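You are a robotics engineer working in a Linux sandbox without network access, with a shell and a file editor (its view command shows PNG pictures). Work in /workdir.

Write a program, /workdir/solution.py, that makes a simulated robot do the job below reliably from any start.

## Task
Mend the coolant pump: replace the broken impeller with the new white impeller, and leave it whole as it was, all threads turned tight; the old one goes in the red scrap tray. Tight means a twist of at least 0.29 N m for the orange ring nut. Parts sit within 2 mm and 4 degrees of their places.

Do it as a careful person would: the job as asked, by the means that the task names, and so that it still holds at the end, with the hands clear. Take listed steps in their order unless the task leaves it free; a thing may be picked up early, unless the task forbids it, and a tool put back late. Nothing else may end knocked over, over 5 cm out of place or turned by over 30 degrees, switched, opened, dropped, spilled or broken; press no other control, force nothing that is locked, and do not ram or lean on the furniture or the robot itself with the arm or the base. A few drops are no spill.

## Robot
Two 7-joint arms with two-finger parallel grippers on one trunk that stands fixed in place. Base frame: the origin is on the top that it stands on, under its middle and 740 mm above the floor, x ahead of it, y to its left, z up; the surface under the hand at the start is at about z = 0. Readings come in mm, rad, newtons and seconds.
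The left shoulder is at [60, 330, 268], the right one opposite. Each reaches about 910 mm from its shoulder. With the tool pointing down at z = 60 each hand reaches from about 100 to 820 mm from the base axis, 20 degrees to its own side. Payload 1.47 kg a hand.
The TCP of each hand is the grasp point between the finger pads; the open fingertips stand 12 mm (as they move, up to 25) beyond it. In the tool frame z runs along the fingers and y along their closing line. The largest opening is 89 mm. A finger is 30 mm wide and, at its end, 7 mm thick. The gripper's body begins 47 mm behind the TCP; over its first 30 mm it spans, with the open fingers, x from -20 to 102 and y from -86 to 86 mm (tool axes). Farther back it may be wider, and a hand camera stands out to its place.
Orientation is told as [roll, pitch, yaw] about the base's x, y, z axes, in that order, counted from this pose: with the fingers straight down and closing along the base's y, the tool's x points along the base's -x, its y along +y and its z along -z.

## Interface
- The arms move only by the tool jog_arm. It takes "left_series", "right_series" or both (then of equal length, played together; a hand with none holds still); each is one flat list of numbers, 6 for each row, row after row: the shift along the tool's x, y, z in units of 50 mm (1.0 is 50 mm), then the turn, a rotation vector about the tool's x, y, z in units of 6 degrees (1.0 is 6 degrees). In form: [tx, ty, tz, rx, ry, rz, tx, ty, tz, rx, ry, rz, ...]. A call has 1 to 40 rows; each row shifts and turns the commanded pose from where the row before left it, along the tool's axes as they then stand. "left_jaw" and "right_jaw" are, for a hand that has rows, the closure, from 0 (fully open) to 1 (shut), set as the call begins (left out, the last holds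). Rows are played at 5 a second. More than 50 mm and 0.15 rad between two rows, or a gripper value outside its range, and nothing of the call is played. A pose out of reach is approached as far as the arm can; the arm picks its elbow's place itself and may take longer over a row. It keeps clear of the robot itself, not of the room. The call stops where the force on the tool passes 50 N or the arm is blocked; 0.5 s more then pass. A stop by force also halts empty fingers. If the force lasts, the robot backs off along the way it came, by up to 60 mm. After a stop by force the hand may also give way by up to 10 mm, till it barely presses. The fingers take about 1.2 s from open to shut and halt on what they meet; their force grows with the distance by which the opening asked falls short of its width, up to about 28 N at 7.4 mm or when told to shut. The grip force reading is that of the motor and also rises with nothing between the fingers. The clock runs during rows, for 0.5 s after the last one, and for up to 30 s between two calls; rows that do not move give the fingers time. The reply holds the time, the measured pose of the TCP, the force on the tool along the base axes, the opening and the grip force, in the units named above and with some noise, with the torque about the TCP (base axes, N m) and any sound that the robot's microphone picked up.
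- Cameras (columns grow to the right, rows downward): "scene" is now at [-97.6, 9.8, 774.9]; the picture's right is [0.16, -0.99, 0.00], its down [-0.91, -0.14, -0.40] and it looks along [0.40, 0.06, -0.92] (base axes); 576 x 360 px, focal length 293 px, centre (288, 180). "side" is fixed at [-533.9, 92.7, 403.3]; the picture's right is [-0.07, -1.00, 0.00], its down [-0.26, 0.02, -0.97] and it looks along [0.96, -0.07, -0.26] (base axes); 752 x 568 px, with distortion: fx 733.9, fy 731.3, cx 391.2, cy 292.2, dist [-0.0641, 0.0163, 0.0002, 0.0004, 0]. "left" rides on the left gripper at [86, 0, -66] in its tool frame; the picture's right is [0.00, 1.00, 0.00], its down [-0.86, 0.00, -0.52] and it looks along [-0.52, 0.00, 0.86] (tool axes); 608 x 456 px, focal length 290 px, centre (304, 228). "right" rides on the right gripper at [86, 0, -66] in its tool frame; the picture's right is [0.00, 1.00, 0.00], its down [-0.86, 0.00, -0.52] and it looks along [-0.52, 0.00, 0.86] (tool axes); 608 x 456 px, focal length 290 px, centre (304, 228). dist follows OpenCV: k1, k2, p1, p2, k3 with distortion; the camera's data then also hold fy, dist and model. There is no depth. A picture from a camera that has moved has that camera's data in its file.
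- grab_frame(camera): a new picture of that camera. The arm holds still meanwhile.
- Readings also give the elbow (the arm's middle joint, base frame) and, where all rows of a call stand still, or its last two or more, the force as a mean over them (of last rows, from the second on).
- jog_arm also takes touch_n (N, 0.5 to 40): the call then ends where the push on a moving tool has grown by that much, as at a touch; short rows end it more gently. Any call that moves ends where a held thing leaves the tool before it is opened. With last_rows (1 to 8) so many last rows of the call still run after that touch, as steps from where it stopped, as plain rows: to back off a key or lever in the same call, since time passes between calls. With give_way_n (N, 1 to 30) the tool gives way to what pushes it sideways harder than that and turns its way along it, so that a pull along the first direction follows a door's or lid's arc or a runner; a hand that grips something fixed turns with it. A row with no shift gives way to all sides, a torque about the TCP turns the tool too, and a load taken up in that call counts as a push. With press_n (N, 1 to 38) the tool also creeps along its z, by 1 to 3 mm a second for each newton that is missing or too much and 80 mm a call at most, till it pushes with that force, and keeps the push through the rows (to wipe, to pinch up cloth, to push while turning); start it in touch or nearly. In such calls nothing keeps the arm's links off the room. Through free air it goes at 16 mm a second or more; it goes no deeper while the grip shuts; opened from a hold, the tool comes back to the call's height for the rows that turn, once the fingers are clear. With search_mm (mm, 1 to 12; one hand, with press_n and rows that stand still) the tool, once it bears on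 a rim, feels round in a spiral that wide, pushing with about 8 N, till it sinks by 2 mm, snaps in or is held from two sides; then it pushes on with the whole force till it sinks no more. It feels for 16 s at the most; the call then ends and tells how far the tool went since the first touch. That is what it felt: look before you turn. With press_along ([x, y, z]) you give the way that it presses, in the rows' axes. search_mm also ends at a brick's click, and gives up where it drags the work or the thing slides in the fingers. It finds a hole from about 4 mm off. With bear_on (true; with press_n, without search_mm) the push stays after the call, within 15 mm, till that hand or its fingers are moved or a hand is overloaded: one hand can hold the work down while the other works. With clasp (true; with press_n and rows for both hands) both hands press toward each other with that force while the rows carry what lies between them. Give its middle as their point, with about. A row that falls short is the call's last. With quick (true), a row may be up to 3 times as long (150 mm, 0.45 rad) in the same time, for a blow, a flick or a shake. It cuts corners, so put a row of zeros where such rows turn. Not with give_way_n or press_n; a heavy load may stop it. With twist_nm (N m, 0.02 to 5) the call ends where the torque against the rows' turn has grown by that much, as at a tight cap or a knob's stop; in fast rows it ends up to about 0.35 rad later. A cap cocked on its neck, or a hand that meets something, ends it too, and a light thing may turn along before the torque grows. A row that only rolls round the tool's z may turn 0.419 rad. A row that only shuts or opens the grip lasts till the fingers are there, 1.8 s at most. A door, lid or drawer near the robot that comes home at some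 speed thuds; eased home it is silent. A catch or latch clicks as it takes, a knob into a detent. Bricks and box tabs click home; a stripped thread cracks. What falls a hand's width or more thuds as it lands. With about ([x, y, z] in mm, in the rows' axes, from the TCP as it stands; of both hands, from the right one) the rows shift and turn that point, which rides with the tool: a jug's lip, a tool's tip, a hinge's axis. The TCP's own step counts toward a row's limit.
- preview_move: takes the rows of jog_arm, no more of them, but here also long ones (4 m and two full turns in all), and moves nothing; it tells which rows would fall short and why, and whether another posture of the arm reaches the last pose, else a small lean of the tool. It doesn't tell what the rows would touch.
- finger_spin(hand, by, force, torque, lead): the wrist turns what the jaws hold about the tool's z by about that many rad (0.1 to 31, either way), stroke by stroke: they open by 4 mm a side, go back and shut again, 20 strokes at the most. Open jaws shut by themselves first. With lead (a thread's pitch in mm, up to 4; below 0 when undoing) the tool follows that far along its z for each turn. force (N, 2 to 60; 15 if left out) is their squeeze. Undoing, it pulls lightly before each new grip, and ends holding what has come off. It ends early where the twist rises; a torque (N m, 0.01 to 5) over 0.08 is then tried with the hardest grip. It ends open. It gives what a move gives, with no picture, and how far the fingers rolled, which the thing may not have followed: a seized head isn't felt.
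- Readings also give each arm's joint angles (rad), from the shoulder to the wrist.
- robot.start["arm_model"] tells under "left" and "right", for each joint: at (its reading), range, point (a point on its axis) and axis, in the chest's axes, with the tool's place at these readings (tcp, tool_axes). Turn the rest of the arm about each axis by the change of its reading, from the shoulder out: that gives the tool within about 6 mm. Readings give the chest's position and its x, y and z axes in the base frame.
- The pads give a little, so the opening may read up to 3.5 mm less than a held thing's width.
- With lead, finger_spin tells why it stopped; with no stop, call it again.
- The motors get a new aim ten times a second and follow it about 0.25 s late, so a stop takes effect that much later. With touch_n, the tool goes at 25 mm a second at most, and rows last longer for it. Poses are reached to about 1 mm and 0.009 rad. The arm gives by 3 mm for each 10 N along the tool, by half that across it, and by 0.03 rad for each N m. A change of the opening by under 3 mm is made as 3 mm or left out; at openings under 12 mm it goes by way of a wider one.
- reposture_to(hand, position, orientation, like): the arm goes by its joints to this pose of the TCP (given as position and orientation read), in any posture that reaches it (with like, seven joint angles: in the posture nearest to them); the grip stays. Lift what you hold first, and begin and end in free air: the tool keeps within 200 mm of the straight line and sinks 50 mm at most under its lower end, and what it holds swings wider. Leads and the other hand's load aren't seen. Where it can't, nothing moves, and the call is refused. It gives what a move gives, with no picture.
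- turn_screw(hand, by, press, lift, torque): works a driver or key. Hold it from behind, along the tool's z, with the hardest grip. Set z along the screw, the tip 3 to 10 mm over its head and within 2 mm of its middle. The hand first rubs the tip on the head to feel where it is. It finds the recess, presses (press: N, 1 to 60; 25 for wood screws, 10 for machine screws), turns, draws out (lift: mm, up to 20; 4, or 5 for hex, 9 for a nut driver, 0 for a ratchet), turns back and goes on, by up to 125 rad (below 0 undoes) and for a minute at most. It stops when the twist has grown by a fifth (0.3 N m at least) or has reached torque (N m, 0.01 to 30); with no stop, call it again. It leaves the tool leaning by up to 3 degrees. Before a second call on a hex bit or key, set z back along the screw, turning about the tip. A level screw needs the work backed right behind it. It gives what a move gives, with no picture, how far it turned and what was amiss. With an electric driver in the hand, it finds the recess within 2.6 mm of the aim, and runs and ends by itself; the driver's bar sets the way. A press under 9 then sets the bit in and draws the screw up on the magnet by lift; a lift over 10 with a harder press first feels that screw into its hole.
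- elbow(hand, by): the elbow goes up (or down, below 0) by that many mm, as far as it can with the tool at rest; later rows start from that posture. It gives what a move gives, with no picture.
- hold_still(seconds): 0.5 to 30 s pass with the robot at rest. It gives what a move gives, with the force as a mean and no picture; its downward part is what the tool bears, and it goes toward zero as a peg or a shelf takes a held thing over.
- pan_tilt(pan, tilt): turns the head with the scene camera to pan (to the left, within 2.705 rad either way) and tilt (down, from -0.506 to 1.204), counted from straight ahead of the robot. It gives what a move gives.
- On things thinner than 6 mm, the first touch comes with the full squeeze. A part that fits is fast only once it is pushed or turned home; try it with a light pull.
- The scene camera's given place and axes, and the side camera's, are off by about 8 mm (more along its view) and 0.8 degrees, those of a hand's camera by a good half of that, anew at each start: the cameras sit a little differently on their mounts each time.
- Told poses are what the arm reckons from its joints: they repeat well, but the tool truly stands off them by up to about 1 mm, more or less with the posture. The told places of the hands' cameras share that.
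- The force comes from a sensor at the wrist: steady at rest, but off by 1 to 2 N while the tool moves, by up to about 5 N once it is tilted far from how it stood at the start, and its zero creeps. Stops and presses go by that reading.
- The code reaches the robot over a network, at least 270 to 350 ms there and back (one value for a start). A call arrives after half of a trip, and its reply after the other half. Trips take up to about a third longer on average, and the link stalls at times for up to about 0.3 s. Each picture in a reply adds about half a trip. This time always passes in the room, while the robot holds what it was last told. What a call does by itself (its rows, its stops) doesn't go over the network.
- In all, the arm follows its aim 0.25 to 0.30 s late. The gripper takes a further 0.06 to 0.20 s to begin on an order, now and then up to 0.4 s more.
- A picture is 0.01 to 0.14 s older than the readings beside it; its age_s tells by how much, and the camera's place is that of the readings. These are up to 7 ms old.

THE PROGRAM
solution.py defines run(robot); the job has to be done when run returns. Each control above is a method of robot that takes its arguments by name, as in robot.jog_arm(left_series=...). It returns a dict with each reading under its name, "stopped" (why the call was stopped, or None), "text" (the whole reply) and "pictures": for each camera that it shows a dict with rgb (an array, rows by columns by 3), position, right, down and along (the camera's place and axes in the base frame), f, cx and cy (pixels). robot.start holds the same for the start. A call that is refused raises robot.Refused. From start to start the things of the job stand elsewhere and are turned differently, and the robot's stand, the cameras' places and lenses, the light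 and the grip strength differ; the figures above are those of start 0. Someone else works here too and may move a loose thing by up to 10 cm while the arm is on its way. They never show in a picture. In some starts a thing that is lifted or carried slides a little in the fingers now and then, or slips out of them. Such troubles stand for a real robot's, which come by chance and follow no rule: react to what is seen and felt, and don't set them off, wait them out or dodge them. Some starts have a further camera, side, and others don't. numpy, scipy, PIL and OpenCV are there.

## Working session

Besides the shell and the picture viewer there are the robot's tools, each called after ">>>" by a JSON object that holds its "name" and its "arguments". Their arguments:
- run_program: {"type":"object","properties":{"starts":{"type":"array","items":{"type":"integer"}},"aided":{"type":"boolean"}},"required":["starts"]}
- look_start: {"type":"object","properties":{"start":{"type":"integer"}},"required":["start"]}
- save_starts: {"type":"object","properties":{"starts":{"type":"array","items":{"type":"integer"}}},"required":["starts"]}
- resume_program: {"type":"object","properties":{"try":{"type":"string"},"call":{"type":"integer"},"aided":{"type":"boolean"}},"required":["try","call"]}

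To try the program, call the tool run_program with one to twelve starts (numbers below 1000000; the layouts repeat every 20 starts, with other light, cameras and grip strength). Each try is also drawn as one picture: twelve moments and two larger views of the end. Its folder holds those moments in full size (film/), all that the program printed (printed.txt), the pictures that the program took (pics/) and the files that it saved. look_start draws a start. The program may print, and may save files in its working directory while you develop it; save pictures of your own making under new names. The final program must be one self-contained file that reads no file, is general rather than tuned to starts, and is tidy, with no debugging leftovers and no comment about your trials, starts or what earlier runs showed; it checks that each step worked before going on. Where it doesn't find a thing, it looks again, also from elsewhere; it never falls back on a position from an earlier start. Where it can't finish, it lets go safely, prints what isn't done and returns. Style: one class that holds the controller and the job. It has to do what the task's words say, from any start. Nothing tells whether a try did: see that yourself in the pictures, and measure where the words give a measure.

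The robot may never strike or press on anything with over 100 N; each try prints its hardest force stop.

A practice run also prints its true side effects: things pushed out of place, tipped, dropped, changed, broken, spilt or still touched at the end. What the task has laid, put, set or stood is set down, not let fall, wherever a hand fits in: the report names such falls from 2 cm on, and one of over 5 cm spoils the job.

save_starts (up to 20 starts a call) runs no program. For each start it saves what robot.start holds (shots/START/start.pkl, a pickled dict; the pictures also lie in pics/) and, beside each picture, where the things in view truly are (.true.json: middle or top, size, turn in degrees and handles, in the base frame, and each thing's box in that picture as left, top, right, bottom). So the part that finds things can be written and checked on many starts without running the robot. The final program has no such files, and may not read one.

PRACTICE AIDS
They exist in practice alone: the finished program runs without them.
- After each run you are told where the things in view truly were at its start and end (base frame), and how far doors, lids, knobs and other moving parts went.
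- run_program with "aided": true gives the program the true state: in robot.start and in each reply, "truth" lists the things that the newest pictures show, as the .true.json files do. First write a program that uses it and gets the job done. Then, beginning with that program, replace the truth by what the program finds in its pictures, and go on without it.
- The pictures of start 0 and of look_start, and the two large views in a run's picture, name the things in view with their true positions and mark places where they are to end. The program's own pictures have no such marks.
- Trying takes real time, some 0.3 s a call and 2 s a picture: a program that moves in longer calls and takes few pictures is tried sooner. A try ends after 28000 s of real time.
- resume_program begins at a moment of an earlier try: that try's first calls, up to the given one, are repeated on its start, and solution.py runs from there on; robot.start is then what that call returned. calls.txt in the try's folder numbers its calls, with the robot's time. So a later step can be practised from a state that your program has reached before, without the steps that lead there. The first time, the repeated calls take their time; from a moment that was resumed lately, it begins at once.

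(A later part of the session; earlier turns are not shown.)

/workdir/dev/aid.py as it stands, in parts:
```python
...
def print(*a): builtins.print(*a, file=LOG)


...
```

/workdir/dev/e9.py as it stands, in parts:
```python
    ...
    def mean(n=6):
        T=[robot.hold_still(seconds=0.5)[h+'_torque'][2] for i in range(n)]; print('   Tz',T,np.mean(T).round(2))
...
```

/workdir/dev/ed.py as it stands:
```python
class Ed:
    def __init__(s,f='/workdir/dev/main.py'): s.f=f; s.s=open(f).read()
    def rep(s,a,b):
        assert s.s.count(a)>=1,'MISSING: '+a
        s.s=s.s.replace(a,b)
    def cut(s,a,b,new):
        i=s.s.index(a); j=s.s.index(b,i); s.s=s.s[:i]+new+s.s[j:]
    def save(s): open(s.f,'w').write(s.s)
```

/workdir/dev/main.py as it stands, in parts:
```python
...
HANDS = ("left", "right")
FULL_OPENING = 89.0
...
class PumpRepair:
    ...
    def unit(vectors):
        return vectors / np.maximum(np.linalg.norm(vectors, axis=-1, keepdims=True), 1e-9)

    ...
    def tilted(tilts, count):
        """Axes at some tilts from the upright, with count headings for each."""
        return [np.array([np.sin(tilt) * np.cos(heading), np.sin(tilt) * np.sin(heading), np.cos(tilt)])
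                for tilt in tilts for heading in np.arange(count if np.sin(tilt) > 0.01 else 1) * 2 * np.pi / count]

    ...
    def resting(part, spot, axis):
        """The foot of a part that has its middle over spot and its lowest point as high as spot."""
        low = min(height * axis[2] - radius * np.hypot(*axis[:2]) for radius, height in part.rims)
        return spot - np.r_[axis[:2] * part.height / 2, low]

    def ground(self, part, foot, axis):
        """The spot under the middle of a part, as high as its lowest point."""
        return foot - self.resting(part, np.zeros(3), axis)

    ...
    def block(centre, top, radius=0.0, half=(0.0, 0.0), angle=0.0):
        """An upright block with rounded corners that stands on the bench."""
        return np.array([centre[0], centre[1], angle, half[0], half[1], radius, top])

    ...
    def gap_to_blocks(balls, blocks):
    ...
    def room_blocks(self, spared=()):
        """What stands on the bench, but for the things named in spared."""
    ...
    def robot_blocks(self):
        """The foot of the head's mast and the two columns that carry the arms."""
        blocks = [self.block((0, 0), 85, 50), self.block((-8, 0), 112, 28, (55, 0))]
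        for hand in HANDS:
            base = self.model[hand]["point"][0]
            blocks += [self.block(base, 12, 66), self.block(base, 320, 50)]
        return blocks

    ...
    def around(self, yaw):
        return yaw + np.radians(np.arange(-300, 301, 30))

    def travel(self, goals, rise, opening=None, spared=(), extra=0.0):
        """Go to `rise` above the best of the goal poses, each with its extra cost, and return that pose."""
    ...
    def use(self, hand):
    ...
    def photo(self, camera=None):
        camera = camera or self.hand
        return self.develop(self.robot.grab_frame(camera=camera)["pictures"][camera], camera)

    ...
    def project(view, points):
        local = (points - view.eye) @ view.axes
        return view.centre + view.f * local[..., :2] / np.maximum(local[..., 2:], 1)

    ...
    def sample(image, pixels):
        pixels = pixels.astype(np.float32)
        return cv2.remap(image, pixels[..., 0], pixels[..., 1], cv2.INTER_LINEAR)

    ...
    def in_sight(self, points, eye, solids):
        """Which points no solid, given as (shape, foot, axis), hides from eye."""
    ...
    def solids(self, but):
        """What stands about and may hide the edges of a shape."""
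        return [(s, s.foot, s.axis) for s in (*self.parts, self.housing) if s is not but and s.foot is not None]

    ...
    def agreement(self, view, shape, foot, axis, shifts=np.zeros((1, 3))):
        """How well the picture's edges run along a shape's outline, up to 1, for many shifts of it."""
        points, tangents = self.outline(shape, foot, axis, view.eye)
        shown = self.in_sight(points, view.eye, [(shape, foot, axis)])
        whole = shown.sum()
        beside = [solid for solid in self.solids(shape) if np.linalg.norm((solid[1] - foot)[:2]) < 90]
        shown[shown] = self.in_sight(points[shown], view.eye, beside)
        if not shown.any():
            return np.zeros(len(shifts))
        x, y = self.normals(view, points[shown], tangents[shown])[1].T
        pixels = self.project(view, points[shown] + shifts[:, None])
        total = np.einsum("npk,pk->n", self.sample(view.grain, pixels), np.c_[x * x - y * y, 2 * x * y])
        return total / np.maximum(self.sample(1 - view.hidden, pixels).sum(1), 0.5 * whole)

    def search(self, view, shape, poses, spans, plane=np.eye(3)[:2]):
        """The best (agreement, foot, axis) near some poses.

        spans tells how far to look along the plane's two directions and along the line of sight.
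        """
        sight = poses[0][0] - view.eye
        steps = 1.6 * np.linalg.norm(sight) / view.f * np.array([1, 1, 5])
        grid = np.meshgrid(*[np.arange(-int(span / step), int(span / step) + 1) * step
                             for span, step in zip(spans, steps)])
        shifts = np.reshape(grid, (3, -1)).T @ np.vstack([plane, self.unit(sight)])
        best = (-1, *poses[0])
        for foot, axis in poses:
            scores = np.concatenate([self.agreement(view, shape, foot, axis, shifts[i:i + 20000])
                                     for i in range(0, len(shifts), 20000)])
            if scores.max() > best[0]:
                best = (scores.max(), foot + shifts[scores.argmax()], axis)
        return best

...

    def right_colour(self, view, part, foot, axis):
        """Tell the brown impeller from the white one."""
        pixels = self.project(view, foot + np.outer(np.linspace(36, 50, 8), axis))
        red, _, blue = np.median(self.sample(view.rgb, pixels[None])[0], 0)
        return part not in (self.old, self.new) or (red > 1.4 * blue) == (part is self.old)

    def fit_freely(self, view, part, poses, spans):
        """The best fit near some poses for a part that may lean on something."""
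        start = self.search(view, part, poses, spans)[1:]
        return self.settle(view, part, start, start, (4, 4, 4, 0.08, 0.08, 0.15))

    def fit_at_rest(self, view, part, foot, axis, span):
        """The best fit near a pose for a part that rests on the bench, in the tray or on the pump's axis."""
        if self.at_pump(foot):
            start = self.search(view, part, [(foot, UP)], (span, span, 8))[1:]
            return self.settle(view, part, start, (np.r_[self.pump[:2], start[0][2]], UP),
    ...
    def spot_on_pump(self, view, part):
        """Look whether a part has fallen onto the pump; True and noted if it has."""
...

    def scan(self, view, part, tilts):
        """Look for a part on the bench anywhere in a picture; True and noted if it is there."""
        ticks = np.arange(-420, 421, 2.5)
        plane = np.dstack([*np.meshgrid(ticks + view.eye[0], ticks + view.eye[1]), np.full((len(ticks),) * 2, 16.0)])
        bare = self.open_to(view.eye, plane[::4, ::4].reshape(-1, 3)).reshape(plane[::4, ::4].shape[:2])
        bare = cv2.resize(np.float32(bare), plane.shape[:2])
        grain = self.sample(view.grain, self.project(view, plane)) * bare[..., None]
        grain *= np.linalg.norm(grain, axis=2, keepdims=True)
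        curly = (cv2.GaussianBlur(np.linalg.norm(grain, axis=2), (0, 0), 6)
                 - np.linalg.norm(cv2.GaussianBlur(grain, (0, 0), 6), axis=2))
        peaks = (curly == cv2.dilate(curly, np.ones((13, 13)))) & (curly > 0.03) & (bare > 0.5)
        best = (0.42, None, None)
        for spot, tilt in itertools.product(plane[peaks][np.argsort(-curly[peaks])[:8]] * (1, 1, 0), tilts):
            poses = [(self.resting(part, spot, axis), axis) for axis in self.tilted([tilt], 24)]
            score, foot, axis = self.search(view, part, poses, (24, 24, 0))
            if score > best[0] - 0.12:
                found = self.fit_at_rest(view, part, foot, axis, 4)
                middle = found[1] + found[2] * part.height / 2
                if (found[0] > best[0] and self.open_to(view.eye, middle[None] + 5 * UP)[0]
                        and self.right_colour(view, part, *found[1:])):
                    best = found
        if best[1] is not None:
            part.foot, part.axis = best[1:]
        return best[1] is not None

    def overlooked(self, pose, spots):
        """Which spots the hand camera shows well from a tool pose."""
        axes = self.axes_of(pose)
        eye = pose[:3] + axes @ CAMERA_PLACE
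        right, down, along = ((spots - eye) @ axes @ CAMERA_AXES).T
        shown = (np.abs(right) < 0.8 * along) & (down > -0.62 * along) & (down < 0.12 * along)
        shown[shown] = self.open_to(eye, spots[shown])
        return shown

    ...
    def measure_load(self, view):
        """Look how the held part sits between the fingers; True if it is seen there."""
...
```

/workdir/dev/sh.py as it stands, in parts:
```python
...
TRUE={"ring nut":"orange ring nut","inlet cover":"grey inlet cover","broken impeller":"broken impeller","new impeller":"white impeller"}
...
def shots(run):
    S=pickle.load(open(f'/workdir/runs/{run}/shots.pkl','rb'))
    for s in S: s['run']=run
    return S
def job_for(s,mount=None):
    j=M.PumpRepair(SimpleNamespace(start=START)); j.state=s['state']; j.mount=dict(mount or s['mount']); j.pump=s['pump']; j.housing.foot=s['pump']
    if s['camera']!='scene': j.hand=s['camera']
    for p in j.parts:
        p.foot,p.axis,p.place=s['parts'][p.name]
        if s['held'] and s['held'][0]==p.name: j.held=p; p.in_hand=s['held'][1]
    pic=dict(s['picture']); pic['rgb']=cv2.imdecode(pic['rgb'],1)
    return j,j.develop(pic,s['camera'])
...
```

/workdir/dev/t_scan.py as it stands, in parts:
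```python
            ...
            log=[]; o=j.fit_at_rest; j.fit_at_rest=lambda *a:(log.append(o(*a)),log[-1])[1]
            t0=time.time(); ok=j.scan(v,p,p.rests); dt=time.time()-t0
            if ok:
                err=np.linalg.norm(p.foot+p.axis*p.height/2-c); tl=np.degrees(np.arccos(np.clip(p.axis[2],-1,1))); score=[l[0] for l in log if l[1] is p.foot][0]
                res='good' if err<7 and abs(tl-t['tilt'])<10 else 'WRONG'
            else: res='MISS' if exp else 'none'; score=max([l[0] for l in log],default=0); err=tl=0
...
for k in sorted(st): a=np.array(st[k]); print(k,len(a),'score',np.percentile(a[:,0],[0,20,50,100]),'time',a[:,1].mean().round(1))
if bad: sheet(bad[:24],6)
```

```bash
cd /workdir; cat > dev/t_col.py <<'EOF'
import sys; sys.path.insert(0,'/workdir/dev')
from sh import *
UP=M.UP; R={}
def inner(p,foot,axis):
    cells=np.argwhere(cv2.erode(p.section,np.ones((7,7))))[::23]; a=np.arange(len(cells))*2.4
    u=np.cross(axis,(0.6,0.8,0)); u/=np.linalg.norm(u); w=np.cross(axis,u)
    return foot+np.outer(cells[:,0]/4-10,axis)+(cells[:,1]/4*np.cos(a))[:,None]*u+(cells[:,1]/4*np.sin(a))[:,None]*w
for run in sys.argv[1:]:
    S=shots(run)
    for s in S:
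        if s['camera']=='scene' or not s['mount']: continue
        j,v=job_for(s)
        rgb = cv2.GaussianBlur(v.rgb.astype(np.float32), (0, 0), 0.7) + 1
        pale = (rgb.min(2) > 0.86 * rgb.max(2)) & (rgb.min(2) > 70)
        white = np.median(rgb[pale], 0) if pale.mean() > 0.03 else np.ones(3)*200
        hsv=cv2.cvtColor(np.float32(rgb / white), cv2.COLOR_RGB2HSV)
        for p in j.parts:
            t=s['truth'].get(TRUE[p.name])
            if not t or t['tilt']>2 or t['centre'][2]>40 or j.held: continue
            foot=np.array(t['centre'])-UP*p.height/2
            if j.agreement(v,p,foot,UP)[0]<0.45: continue
            px=j.project(v,inner(p,foot,UP)).round().astype(int); ok=(px>0).all(1)&(px<(607,455)).all(1); px=px[ok]; px=px[v.hidden[px[:,1],px[:,0]]==0]
            if len(px)<0.7*len(ok): continue
            c=hsv[px[:,1],px[:,0]]; raw=rgb[px[:,1],px[:,0]]
            R.setdefault(p.name,[]).append(np.r_[np.percentile(c[:,0],[15,85]),np.percentile(c[:,1],[15,50,85]),np.percentile(c[:,2],[15,50,85]),np.percentile(raw.max(1),15),np.percentile(raw[:,0]/raw[:,2],[15,85]),white[0]/white[2]])
print('hue15 85 | sat 15 50 85 | val 15 50 85 | raw15 | r/b 15 85 | white r/b')
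for k,a in R.items():
    a=np.array(a); print(k,len(a)); print(np.percentile(a,[0,5,50,95,100],axis=0))
EOF
python3 dev/t_col.py $(cd runs; ls -d 012_* 013_*)
```

```text
hue15 85 | sat 15 50 85 | val 15 50 85 | raw15 | r/b 15 85 | white r/b
ring nut 246
[[ 14.25  19.31   0.03   0.42   0.57   0.21   0.58   0.81  38.46   0.81   2.24   0.87]
 [ 16.77  21.88   0.45   0.55   0.62   0.44   0.74   0.9   74.28   1.87   2.73   0.96]
 [ 21.07  26.04   0.54   0.62   0.68   0.74   1.03   1.08 128.67   2.22   3.22   1.02]
 [ 24.66  30.6    0.62   0.69   0.74   1.03   1.16   1.21 189.72   2.71   3.85   1.11]
 [ 27.63 219.     0.69   0.74   0.79   1.19   1.41   1.47 228.77   3.33   4.58   1.12]]
new impeller 194
[[ 16.03  50.77   0.     0.01   0.02   0.29   0.54   0.68  48.28   0.7    0.9    0.92]
 [ 26.79  56.72   0.     0.01   0.02   0.43   0.62   0.76  68.1    0.82   0.96   0.98]
 [ 50.2  223.11   0.01   0.03   0.05   0.67   0.82   0.96 116.76   1.     1.05   1.03]
 [217.4  275.43   0.05   0.1    0.18   0.87   1.04   1.12 154.29   1.1    1.15   1.1 ]
 [227.18 324.41   0.18   0.24   0.34   0.93   1.15   1.16 169.85   1.16   1.33   1.12]]
inlet cover 204
[[  4.75  20.27   0.01   0.02   0.04   0.11   0.23   0.52  16.81   0.62   0.82   0.9 ]
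 [173.64 211.53   0.03   0.05   0.07   0.15   0.47   0.62  23.87   0.7    0.88   0.96]
 [207.77 219.72   0.07   0.11   0.15   0.33   0.66   0.83  57.59   0.87   0.96   1.02]
 [219.59 227.33   0.12   0.21   0.3    0.63   0.83   0.96 111.81   1.02   1.05   1.1 ]
 [224.87 352.6    0.16   0.32   0.37   0.76   0.96   1.08 138.51   1.05   1.13   1.13]]
broken impeller 32
[[ 8.87 21.96  0.44  0.48  0.5   0.14  0.29  0.39 27.62  1.85  2.1   0.88]
 [10.87 22.78  0.45  0.51  0.53  0.21  0.34  0.41 37.1   1.86  2.18  0.9 ]
 [18.73 24.8   0.48  0.53  0.64  0.31  0.46  0.59 57.07  1.96  2.79  1.02]
 [24.03 26.87  0.58  0.64  0.71  0.48  0.67  0.76 84.27  2.21  3.49  1.11]
 [24.78 27.68  0.61  0.67  0.72  0.59  0.86  1.01 96.05  2.3   3.55  1.13]]
```

```bash
cd /workdir; cp dev/main.py dev/main_v2a.py; cat > /tmp/e.py <<'EOF'
import sys; sys.path.insert(0,'/workdir/dev')
from ed import Ed
e=Ed()
e.cut('        whole = shown.sum()\n','    def search(self','''        points, tangents = points[shown], tangents[shown]
        pixels, normals = self.normals(view, points, tangents)
        apart = np.sum((pixels[:, None] - pixels) ** 2, 2) * (np.linalg.norm(foot - view.eye) / view.f) ** 2
        weights = 1 / np.exp(-apart / 8).sum(1)
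        whole = weights.sum()
        beside = [solid for solid in self.solids(shape) if np.linalg.norm((solid[1] - foot)[:2]) < 90]
        shown = self.in_sight(points, view.eye, beside)
        if not shown.any():
            return np.zeros(len(shifts))
        (x, y), weights = normals[shown].T, weights[shown]
        pixels = self.project(view, points[shown] + shifts[:, None])
        wanted = np.c_[x * x - y * y, 2 * x * y] * weights[:, None]
        total = np.einsum("npk,pk->n", self.sample(view.grain, pixels), wanted)
        return total / np.maximum(self.sample(1 - view.hidden, pixels) @ weights, 0.5 * whole)

''')
e.cut('    def right_colour(','    def fit_freely(','''    def right_colour(self, view, part, foot, axis):
        """Whether most of a part's picture is orange or brown, or else grey or white, as it should be."""
        rows, columns = np.argwhere(cv2.erode(part.section, np.ones((7, 7))))[::23].T
        across = self.unit(np.cross(axis, view.eye - foot))
        points = foot + np.outer(rows / 4 - 10, axis) + np.outer(columns / 4 * np.cos(2.4 * np.arange(len(rows))), across)
        pixels = self.project(view, points)[None]
        shown = self.in_sight(points, view.eye, self.solids(part)) & (self.sample(1 - view.hidden, pixels)[0] > 0)
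        red, green, blue = self.sample(view.rgb, pixels)[0, shown].T + 1.0
        if part in (self.nut, self.old):
            right = (red > 1.5 * blue) & (green > 1.17 * blue)
        else:
            right = (red < 1.4 * blue) & (red > 0.55 * blue)
        return right.sum() > 0.6 * len(right)

''')
e.cut('    def scan(self','        ticks = np.arange(-420','''    def scan(self, view, part, tilts, ruled_out=()):
        """Look for a part on the bench anywhere in a picture, and give its foot and axis if it is there."""
''')
e.cut('        best = (0.42, None, None)','    def overlooked(','''        taken = self.room_blocks(["pump"]) + [self.block(self.pump, 75, 40)] + [self.block(spot, 75, 12) for spot in ruled_out]
        best = (0.42, None)
        for spot, tilt in itertools.product(plane[peaks][np.argsort(-curly[peaks])[:8]] * (1, 1, 0), tilts):
            poses = [(self.resting(part, spot, axis), axis) for axis in self.tilted([tilt], 24)]
            score, foot, axis = self.search(view, part, poses, (24, 24, 0))
            if score > best[0] - 0.12 and self.right_colour(view, part, foot, axis):
                score, foot, axis = self.fit_at_rest(view, part, foot, axis, 4)
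                middle = np.r_[self.ground(part, foot, axis)[:2], 8, 0]
                if score > best[0] and self.gap_to_blocks(middle[None], taken) > 0:
                    best = score, (foot, axis)
        return best[1]

''')
e.save()
e=Ed('/workdir/dev/t_scan.py')
e.rep("ok=j.scan(v,p,p.rests); dt=time.time()-t0\n","ok=j.scan(v,p,p.rests); dt=time.time()-t0\n            if ok: p.foot,p.axis=ok\n")
e.rep("err<7 and","err<12 and")
e.save()
EOF
python3 /tmp/e.py; (python3 dev/t_scan.py 013_start{10,13,14,15} > /tmp/s1.txt; cp /tmp/b.png /tmp/b1.png) & (sed 's#sheet(bad\[:24\],6)#sheet(bad[:24],6,"/tmp/b2.png")#' dev/t_scan.py > dev/t_scan2.py; python3 dev/t_scan2.py 013_start{16,17,18,19} > /tmp/s2.txt); wait; cat /tmp/s1.txt /tmp/s2.txt
```

```text
013_start10 279 ring nut WRONG exp False score 0.78 err 1 tilt 180/0 d 394
013_start10 283 ring nut WRONG exp False score 0.75 err 2 tilt 180/0 d 427
013_start13 257 ring nut WRONG exp False score 0.75 err 1 tilt 180/0 d 366
013_start13 259 inlet cover WRONG exp False score 0.46 err 245 tilt 114/0 d 307
013_start13 261 ring nut WRONG exp False score 0.75 err 1 tilt 180/0 d 367
013_start13 261 new impeller WRONG exp False score 0.46 err 172 tilt 75/121 d 297
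013_start14 240 ring nut WRONG exp True score 0.79 err 2 tilt 180/0 d 355
013_start14 242 ring nut WRONG exp False score 0.43 err 348 tilt 90/0 d 308
013_start14 244 ring nut WRONG exp True score 0.74 err 1 tilt 180/0 d 338
013_start14 246 ring nut WRONG exp False score 0.82 err 1 tilt 180/0 d 386
013_start14 248 ring nut WRONG exp True score 0.81 err 1 tilt 180/0 d 366
013_start15 239 ring nut WRONG exp False score 0.62 err 29 tilt 90/180 d 447
('broken impeller', 'good') 15 score [0.47 0.68 0.73 0.79] time 2.1
('broken impeller', 'none') 5 score [0.   0.   0.3  0.34] time 2.0
('inlet cover', 'WRONG') 1 score [0.46 0.46 0.46 0.46] time 2.6
('inlet cover', 'good') 17 score [0.86 0.89 0.9  0.94] time 2.0
('inlet cover', 'none') 2 score [0.32 0.34 0.36 0.4 ] time 2.1
('new impeller', 'WRONG') 1 score [0.46 0.46 0.46 0.46] time 2.0
('new impeller', 'good') 12 score [0.52 0.63 0.67 0.79] time 2.3
('new impeller', 'none') 7 score [0.37 0.43 0.5  0.6 ] time 2.2
('ring nut', 'WRONG') 10 score [0.43 0.71 0.75 0.82] time 2.1
('ring nut', 'good') 5 score [0.61 0.83 0.93 0.94] time 2.0
('ring nut', 'none') 5 score [0.   0.   0.   0.41] time 2.0
013_start16 238 ring nut WRONG exp False score 0.84 err 29 tilt 90/0 d 455
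013_start16 244 ring nut WRONG exp False score 0.80 err 2 tilt 180/0 d 410
013_start16 246 ring nut WRONG exp False score 0.78 err 3 tilt 180/0 d 465
013_start16 246 new impeller MISS exp True score 0.54 err 0 tilt 0/121 d 340
013_start17 249 ring nut WRONG exp True score 0.82 err 2 tilt 180/0 d 359
013_start17 251 ring nut MISS exp True score 0.29 err 0 tilt 0/0 d 326
013_start17 251 new impeller WRONG exp False score 0.54 err 281 tilt 121/75 d 313
013_start17 253 new impeller WRONG exp False score 0.45 err 561 tilt 121/75 d 333
013_start17 255 ring nut MISS exp True score 0.00 err 0 tilt 0/0 d 316
013_start17 257 ring nut MISS exp True score 0.00 err 0 tilt 0/0 d 350
013_start18 242 ring nut WRONG exp True score 0.75 err 2 tilt 180/0 d 365
013_start18 242 inlet cover WRONG exp False score 0.52 err 13 tilt 0/114 d 469
013_start18 244 inlet cover WRONG exp False score 0.42 err 30 tilt 114/114 d 393
013_start18 246 ring nut MISS exp True score 0.00 err 0 tilt 0/0 d 358
013_start18 248 ring nut WRONG exp False score 0.78 err 2 tilt 180/0 d 409
013_start18 250 ring nut WRONG exp True score 0.78 err 3 tilt 180/0 d 387
013_start19 234 new impeller WRONG exp False score 0.52 err 466 tilt 121/75 d 291
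013_start19 238 ring nut WRONG exp True score 0.78 err 2 tilt 180/0 d 401
('broken impeller', 'good') 10 score [0.62 0.66 0.72 0.82] time 2.3
('broken impeller', 'none') 5 score [0.  0.  0.  0.4] time 2.2
('inlet cover', 'WRONG') 2 score [0.42 0.44 0.47 0.52] time 2.2
('inlet cover', 'good') 13 score [0.51 0.61 0.83 0.92] time 2.1
('inlet cover', 'none') 5 score [0.32 0.37 0.38 0.5 ] time 2.1
('new impeller', 'MISS') 1 score [0.54 0.54 0.54 0.54] time 2.4
('new impeller', 'WRONG') 3 score [0.45 0.48 0.52 0.54] time 2.0
('new impeller', 'good') 15 score [0.43 0.61 0.68 0.77] time 2.3
('new impeller', 'none') 1 score [0.4 0.4 0.4 0.4] time 2.3
('ring nut', 'MISS') 4 score [0.   0.   0.   0.29] time 2.1
('ring nut', 'WRONG') 8 score [0.75 0.78 0.78 0.84] time 2.0
('ring nut', 'good') 2 score [0.92 0.92 0.92 0.92] time 1.7
('ring nut', 'none') 6 score [0. 0. 0. 0.] time 1.8
```

```bash
cd /workdir; cat > /tmp/e.py <<'EOF'
import sys; sys.path.insert(0,'/workdir/dev')
from ed import Ed
e=Ed()
e.rep("np.outer(columns / 4 * np.cos(2.4 * np.arange(len(rows))), across)","np.outer(columns / 4 * (-1) ** np.arange(len(rows)), across)")
e.cut('    def look_for(self','    def measure_load(','''    def hover(self, spot, height):
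        self.travel(np.array([(*spot[:2], height, yaw, 0) for yaw in self.around(self.pose()[3])]), 0, FULL_OPENING)

    def overlook(self, aim, height, spots, chances):
        """Take the hand camera to where it shows the most likely spots round aim; False if it cannot."""
        goals = np.array([(aim[0] + x, aim[1] + y, height, yaw, 0) for yaw in self.around(self.pose()[3])[::2]
                          for x, y in 0.45 * height * np.array([(0, 0), (1, 0), (-1, 0), (0, 1), (0, -1)])])
        gains = np.array([chances[self.overlooked(goal, spots)].sum() for goal in goals])
        if not gains.any():
            return False
        try:
            self.travel(goals[gains > 0], 0, FULL_OPENING, extra=-8 * gains[gains > 0] / gains.max())
        except LookupError:
            return False
        return True

    def follow_up(self, part, tilts, ruled_out):
        """Look for a part from here, and at what is found from closer by; True and noted if it is the part."""
        found = self.scan(self.photo(), part, tilts, ruled_out)
        for _ in range(4):
            if not found:
                break
            lead = self.ground(part, *found)
            if self.overlook(lead, 170, lead[None] + 20 * UP, np.ones(1)):
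                found = self.scan(self.photo(), part, tilts, ruled_out, 0.5)
            if found and np.linalg.norm(self.ground(part, *found) - lead) < 15:
                part.foot, part.axis = found
                return True
            ruled_out.append(lead)
        return False

    def look_for(self, part):
        """Look for a part on the pump and all over the bench, beginning where it was last."""
        centre = self.pump if part.last is None else part.last
        tilts, ruled_out = (0,) if part.last is None else part.rests, []
        ticks = np.arange(-630, 631, 30.0)
        spots = np.array([self.pump + (x, y, 20) for x in ticks for y in ticks if np.hypot(x, y) < 630])
        spots = spots[self.gap_to_blocks(np.c_[spots, np.full(len(spots), 12)][:, None],
                                         self.room_blocks() + self.robot_blocks()) > 0]
        if part.last is not None and part.last[2] > 60 and np.linalg.norm((centre - self.pump)[:2]) < 120:
            self.hover(self.pump, 215)
            if self.spot_on_pump(self.photo(), part):
                return
        for hand in sorted(HANDS, key=lambda hand: hand != self.hand):
            left = spots
            for _ in range(16):
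                reach = np.linalg.norm(left[:, :2] - self.model[hand]["point"][0][:2], axis=1)
                chances = np.exp(-np.linalg.norm((left - centre)[:, :2], axis=1) / 110) * (reach < 780)
                if not chances.any():
                    break
                self.use(hand)
                aim, doubts = left[chances.argmax()], len(ruled_out)
                if not self.overlook(aim, 280, left, chances):
                    left = left[np.linalg.norm(left - aim, axis=1) > 120]
                    continue
                pose = self.pose()
                if self.follow_up(part, tilts, ruled_out):
                    return
                if len(ruled_out) == doubts:
                    spots = spots[~self.overlooked(pose, spots)]
                    left = left[~self.overlooked(pose, left) & (np.linalg.norm(left - aim, axis=1) > 20)]
        part.last = centre
        raise RuntimeError(f"the {part.name} was not found")

''')
e.rep("def scan(self, view, part, tilts, ruled_out=()):","def scan(self, view, part, tilts, ruled_out=(), least=0.42):")
e.rep("best = (0.42, None)","best = (least, None)")
e.rep("self.travel(np.array([(*self.pump[:2], 215, yaw, 0) for yaw in self.around(self.pose()[3])]), 0, FULL_OPENING)","self.hover(self.pump, 215)")
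e.rep('raise RuntimeError("no clear way for this hand")','raise LookupError("no clear way for this hand")')
e.save()
EOF
python3 /tmp/e.py; (python3 dev/t_scan.py 013_start{10,13,14,15} > /tmp/s1.txt; cp /tmp/b.png /tmp/b1.png) & (python3 dev/t_scan2.py 013_start{16,17,18,19} > /tmp/s2.txt); wait; cat /tmp/s1.txt /tmp/s2.txt
```

```text
013_start13 259 inlet cover WRONG exp False score 0.46 err 245 tilt 114/0 d 307
013_start13 261 new impeller WRONG exp False score 0.46 err 172 tilt 75/121 d 297
('broken impeller', 'good') 15 score [0.47 0.68 0.73 0.79] time 2.5
('broken impeller', 'none') 5 score [0.   0.   0.3  0.34] time 2.4
('inlet cover', 'WRONG') 1 score [0.46 0.46 0.46 0.46] time 2.4
('inlet cover', 'good') 17 score [0.86 0.89 0.9  0.94] time 2.3
('inlet cover', 'none') 2 score [0.32 0.34 0.36 0.4 ] time 2.3
('new impeller', 'WRONG') 1 score [0.46 0.46 0.46 0.46] time 2.2
('new impeller', 'good') 12 score [0.52 0.63 0.67 0.79] time 2.5
('new impeller', 'none') 7 score [0.37 0.39 0.45 0.57] time 2.8
('ring nut', 'good') 14 score [0.61 0.91 0.94 0.96] time 2.4
('ring nut', 'none') 6 score [0.   0.   0.   0.41] time 2.1
013_start16 238 ring nut WRONG exp False score 0.84 err 29 tilt 90/0 d 455
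013_start16 246 new impeller MISS exp True score 0.54 err 0 tilt 0/121 d 340
013_start17 251 new impeller WRONG exp False score 0.54 err 281 tilt 121/75 d 313
013_start17 253 new impeller WRONG exp False score 0.45 err 561 tilt 121/75 d 333
013_start18 242 inlet cover WRONG exp False score 0.59 err 14 tilt 114/114 d 469
013_start18 244 inlet cover WRONG exp False score 0.42 err 30 tilt 114/114 d 393
013_start19 234 new impeller WRONG exp False score 0.52 err 466 tilt 121/75 d 291
('broken impeller', 'good') 10 score [0.62 0.66 0.72 0.82] time 2.4
('broken impeller', 'none') 5 score [0.  0.  0.  0.4] time 2.3
('inlet cover', 'WRONG') 2 score [0.42 0.46 0.51 0.59] time 2.2
('inlet cover', 'good') 13 score [0.51 0.61 0.83 0.92] time 2.4
('inlet cover', 'none') 5 score [0.32 0.37 0.38 0.5 ] time 2.5
('new impeller', 'MISS') 1 score [0.54 0.54 0.54 0.54] time 2.1
('new impeller', 'WRONG') 3 score [0.45 0.48 0.52 0.54] time 2.6
('new impeller', 'good') 15 score [0.43 0.61 0.68 0.77] time 2.9
('new impeller', 'none') 1 score [0.4 0.4 0.4 0.4] time 2.7
('ring nut', 'WRONG') 1 score [0.84 0.84 0.84 0.84] time 2.4
('ring nut', 'good') 16 score [0.91 0.93 0.94 0.97] time 2.3
('ring nut', 'none') 3 score [0. 0. 0. 0.] time 2.0
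```

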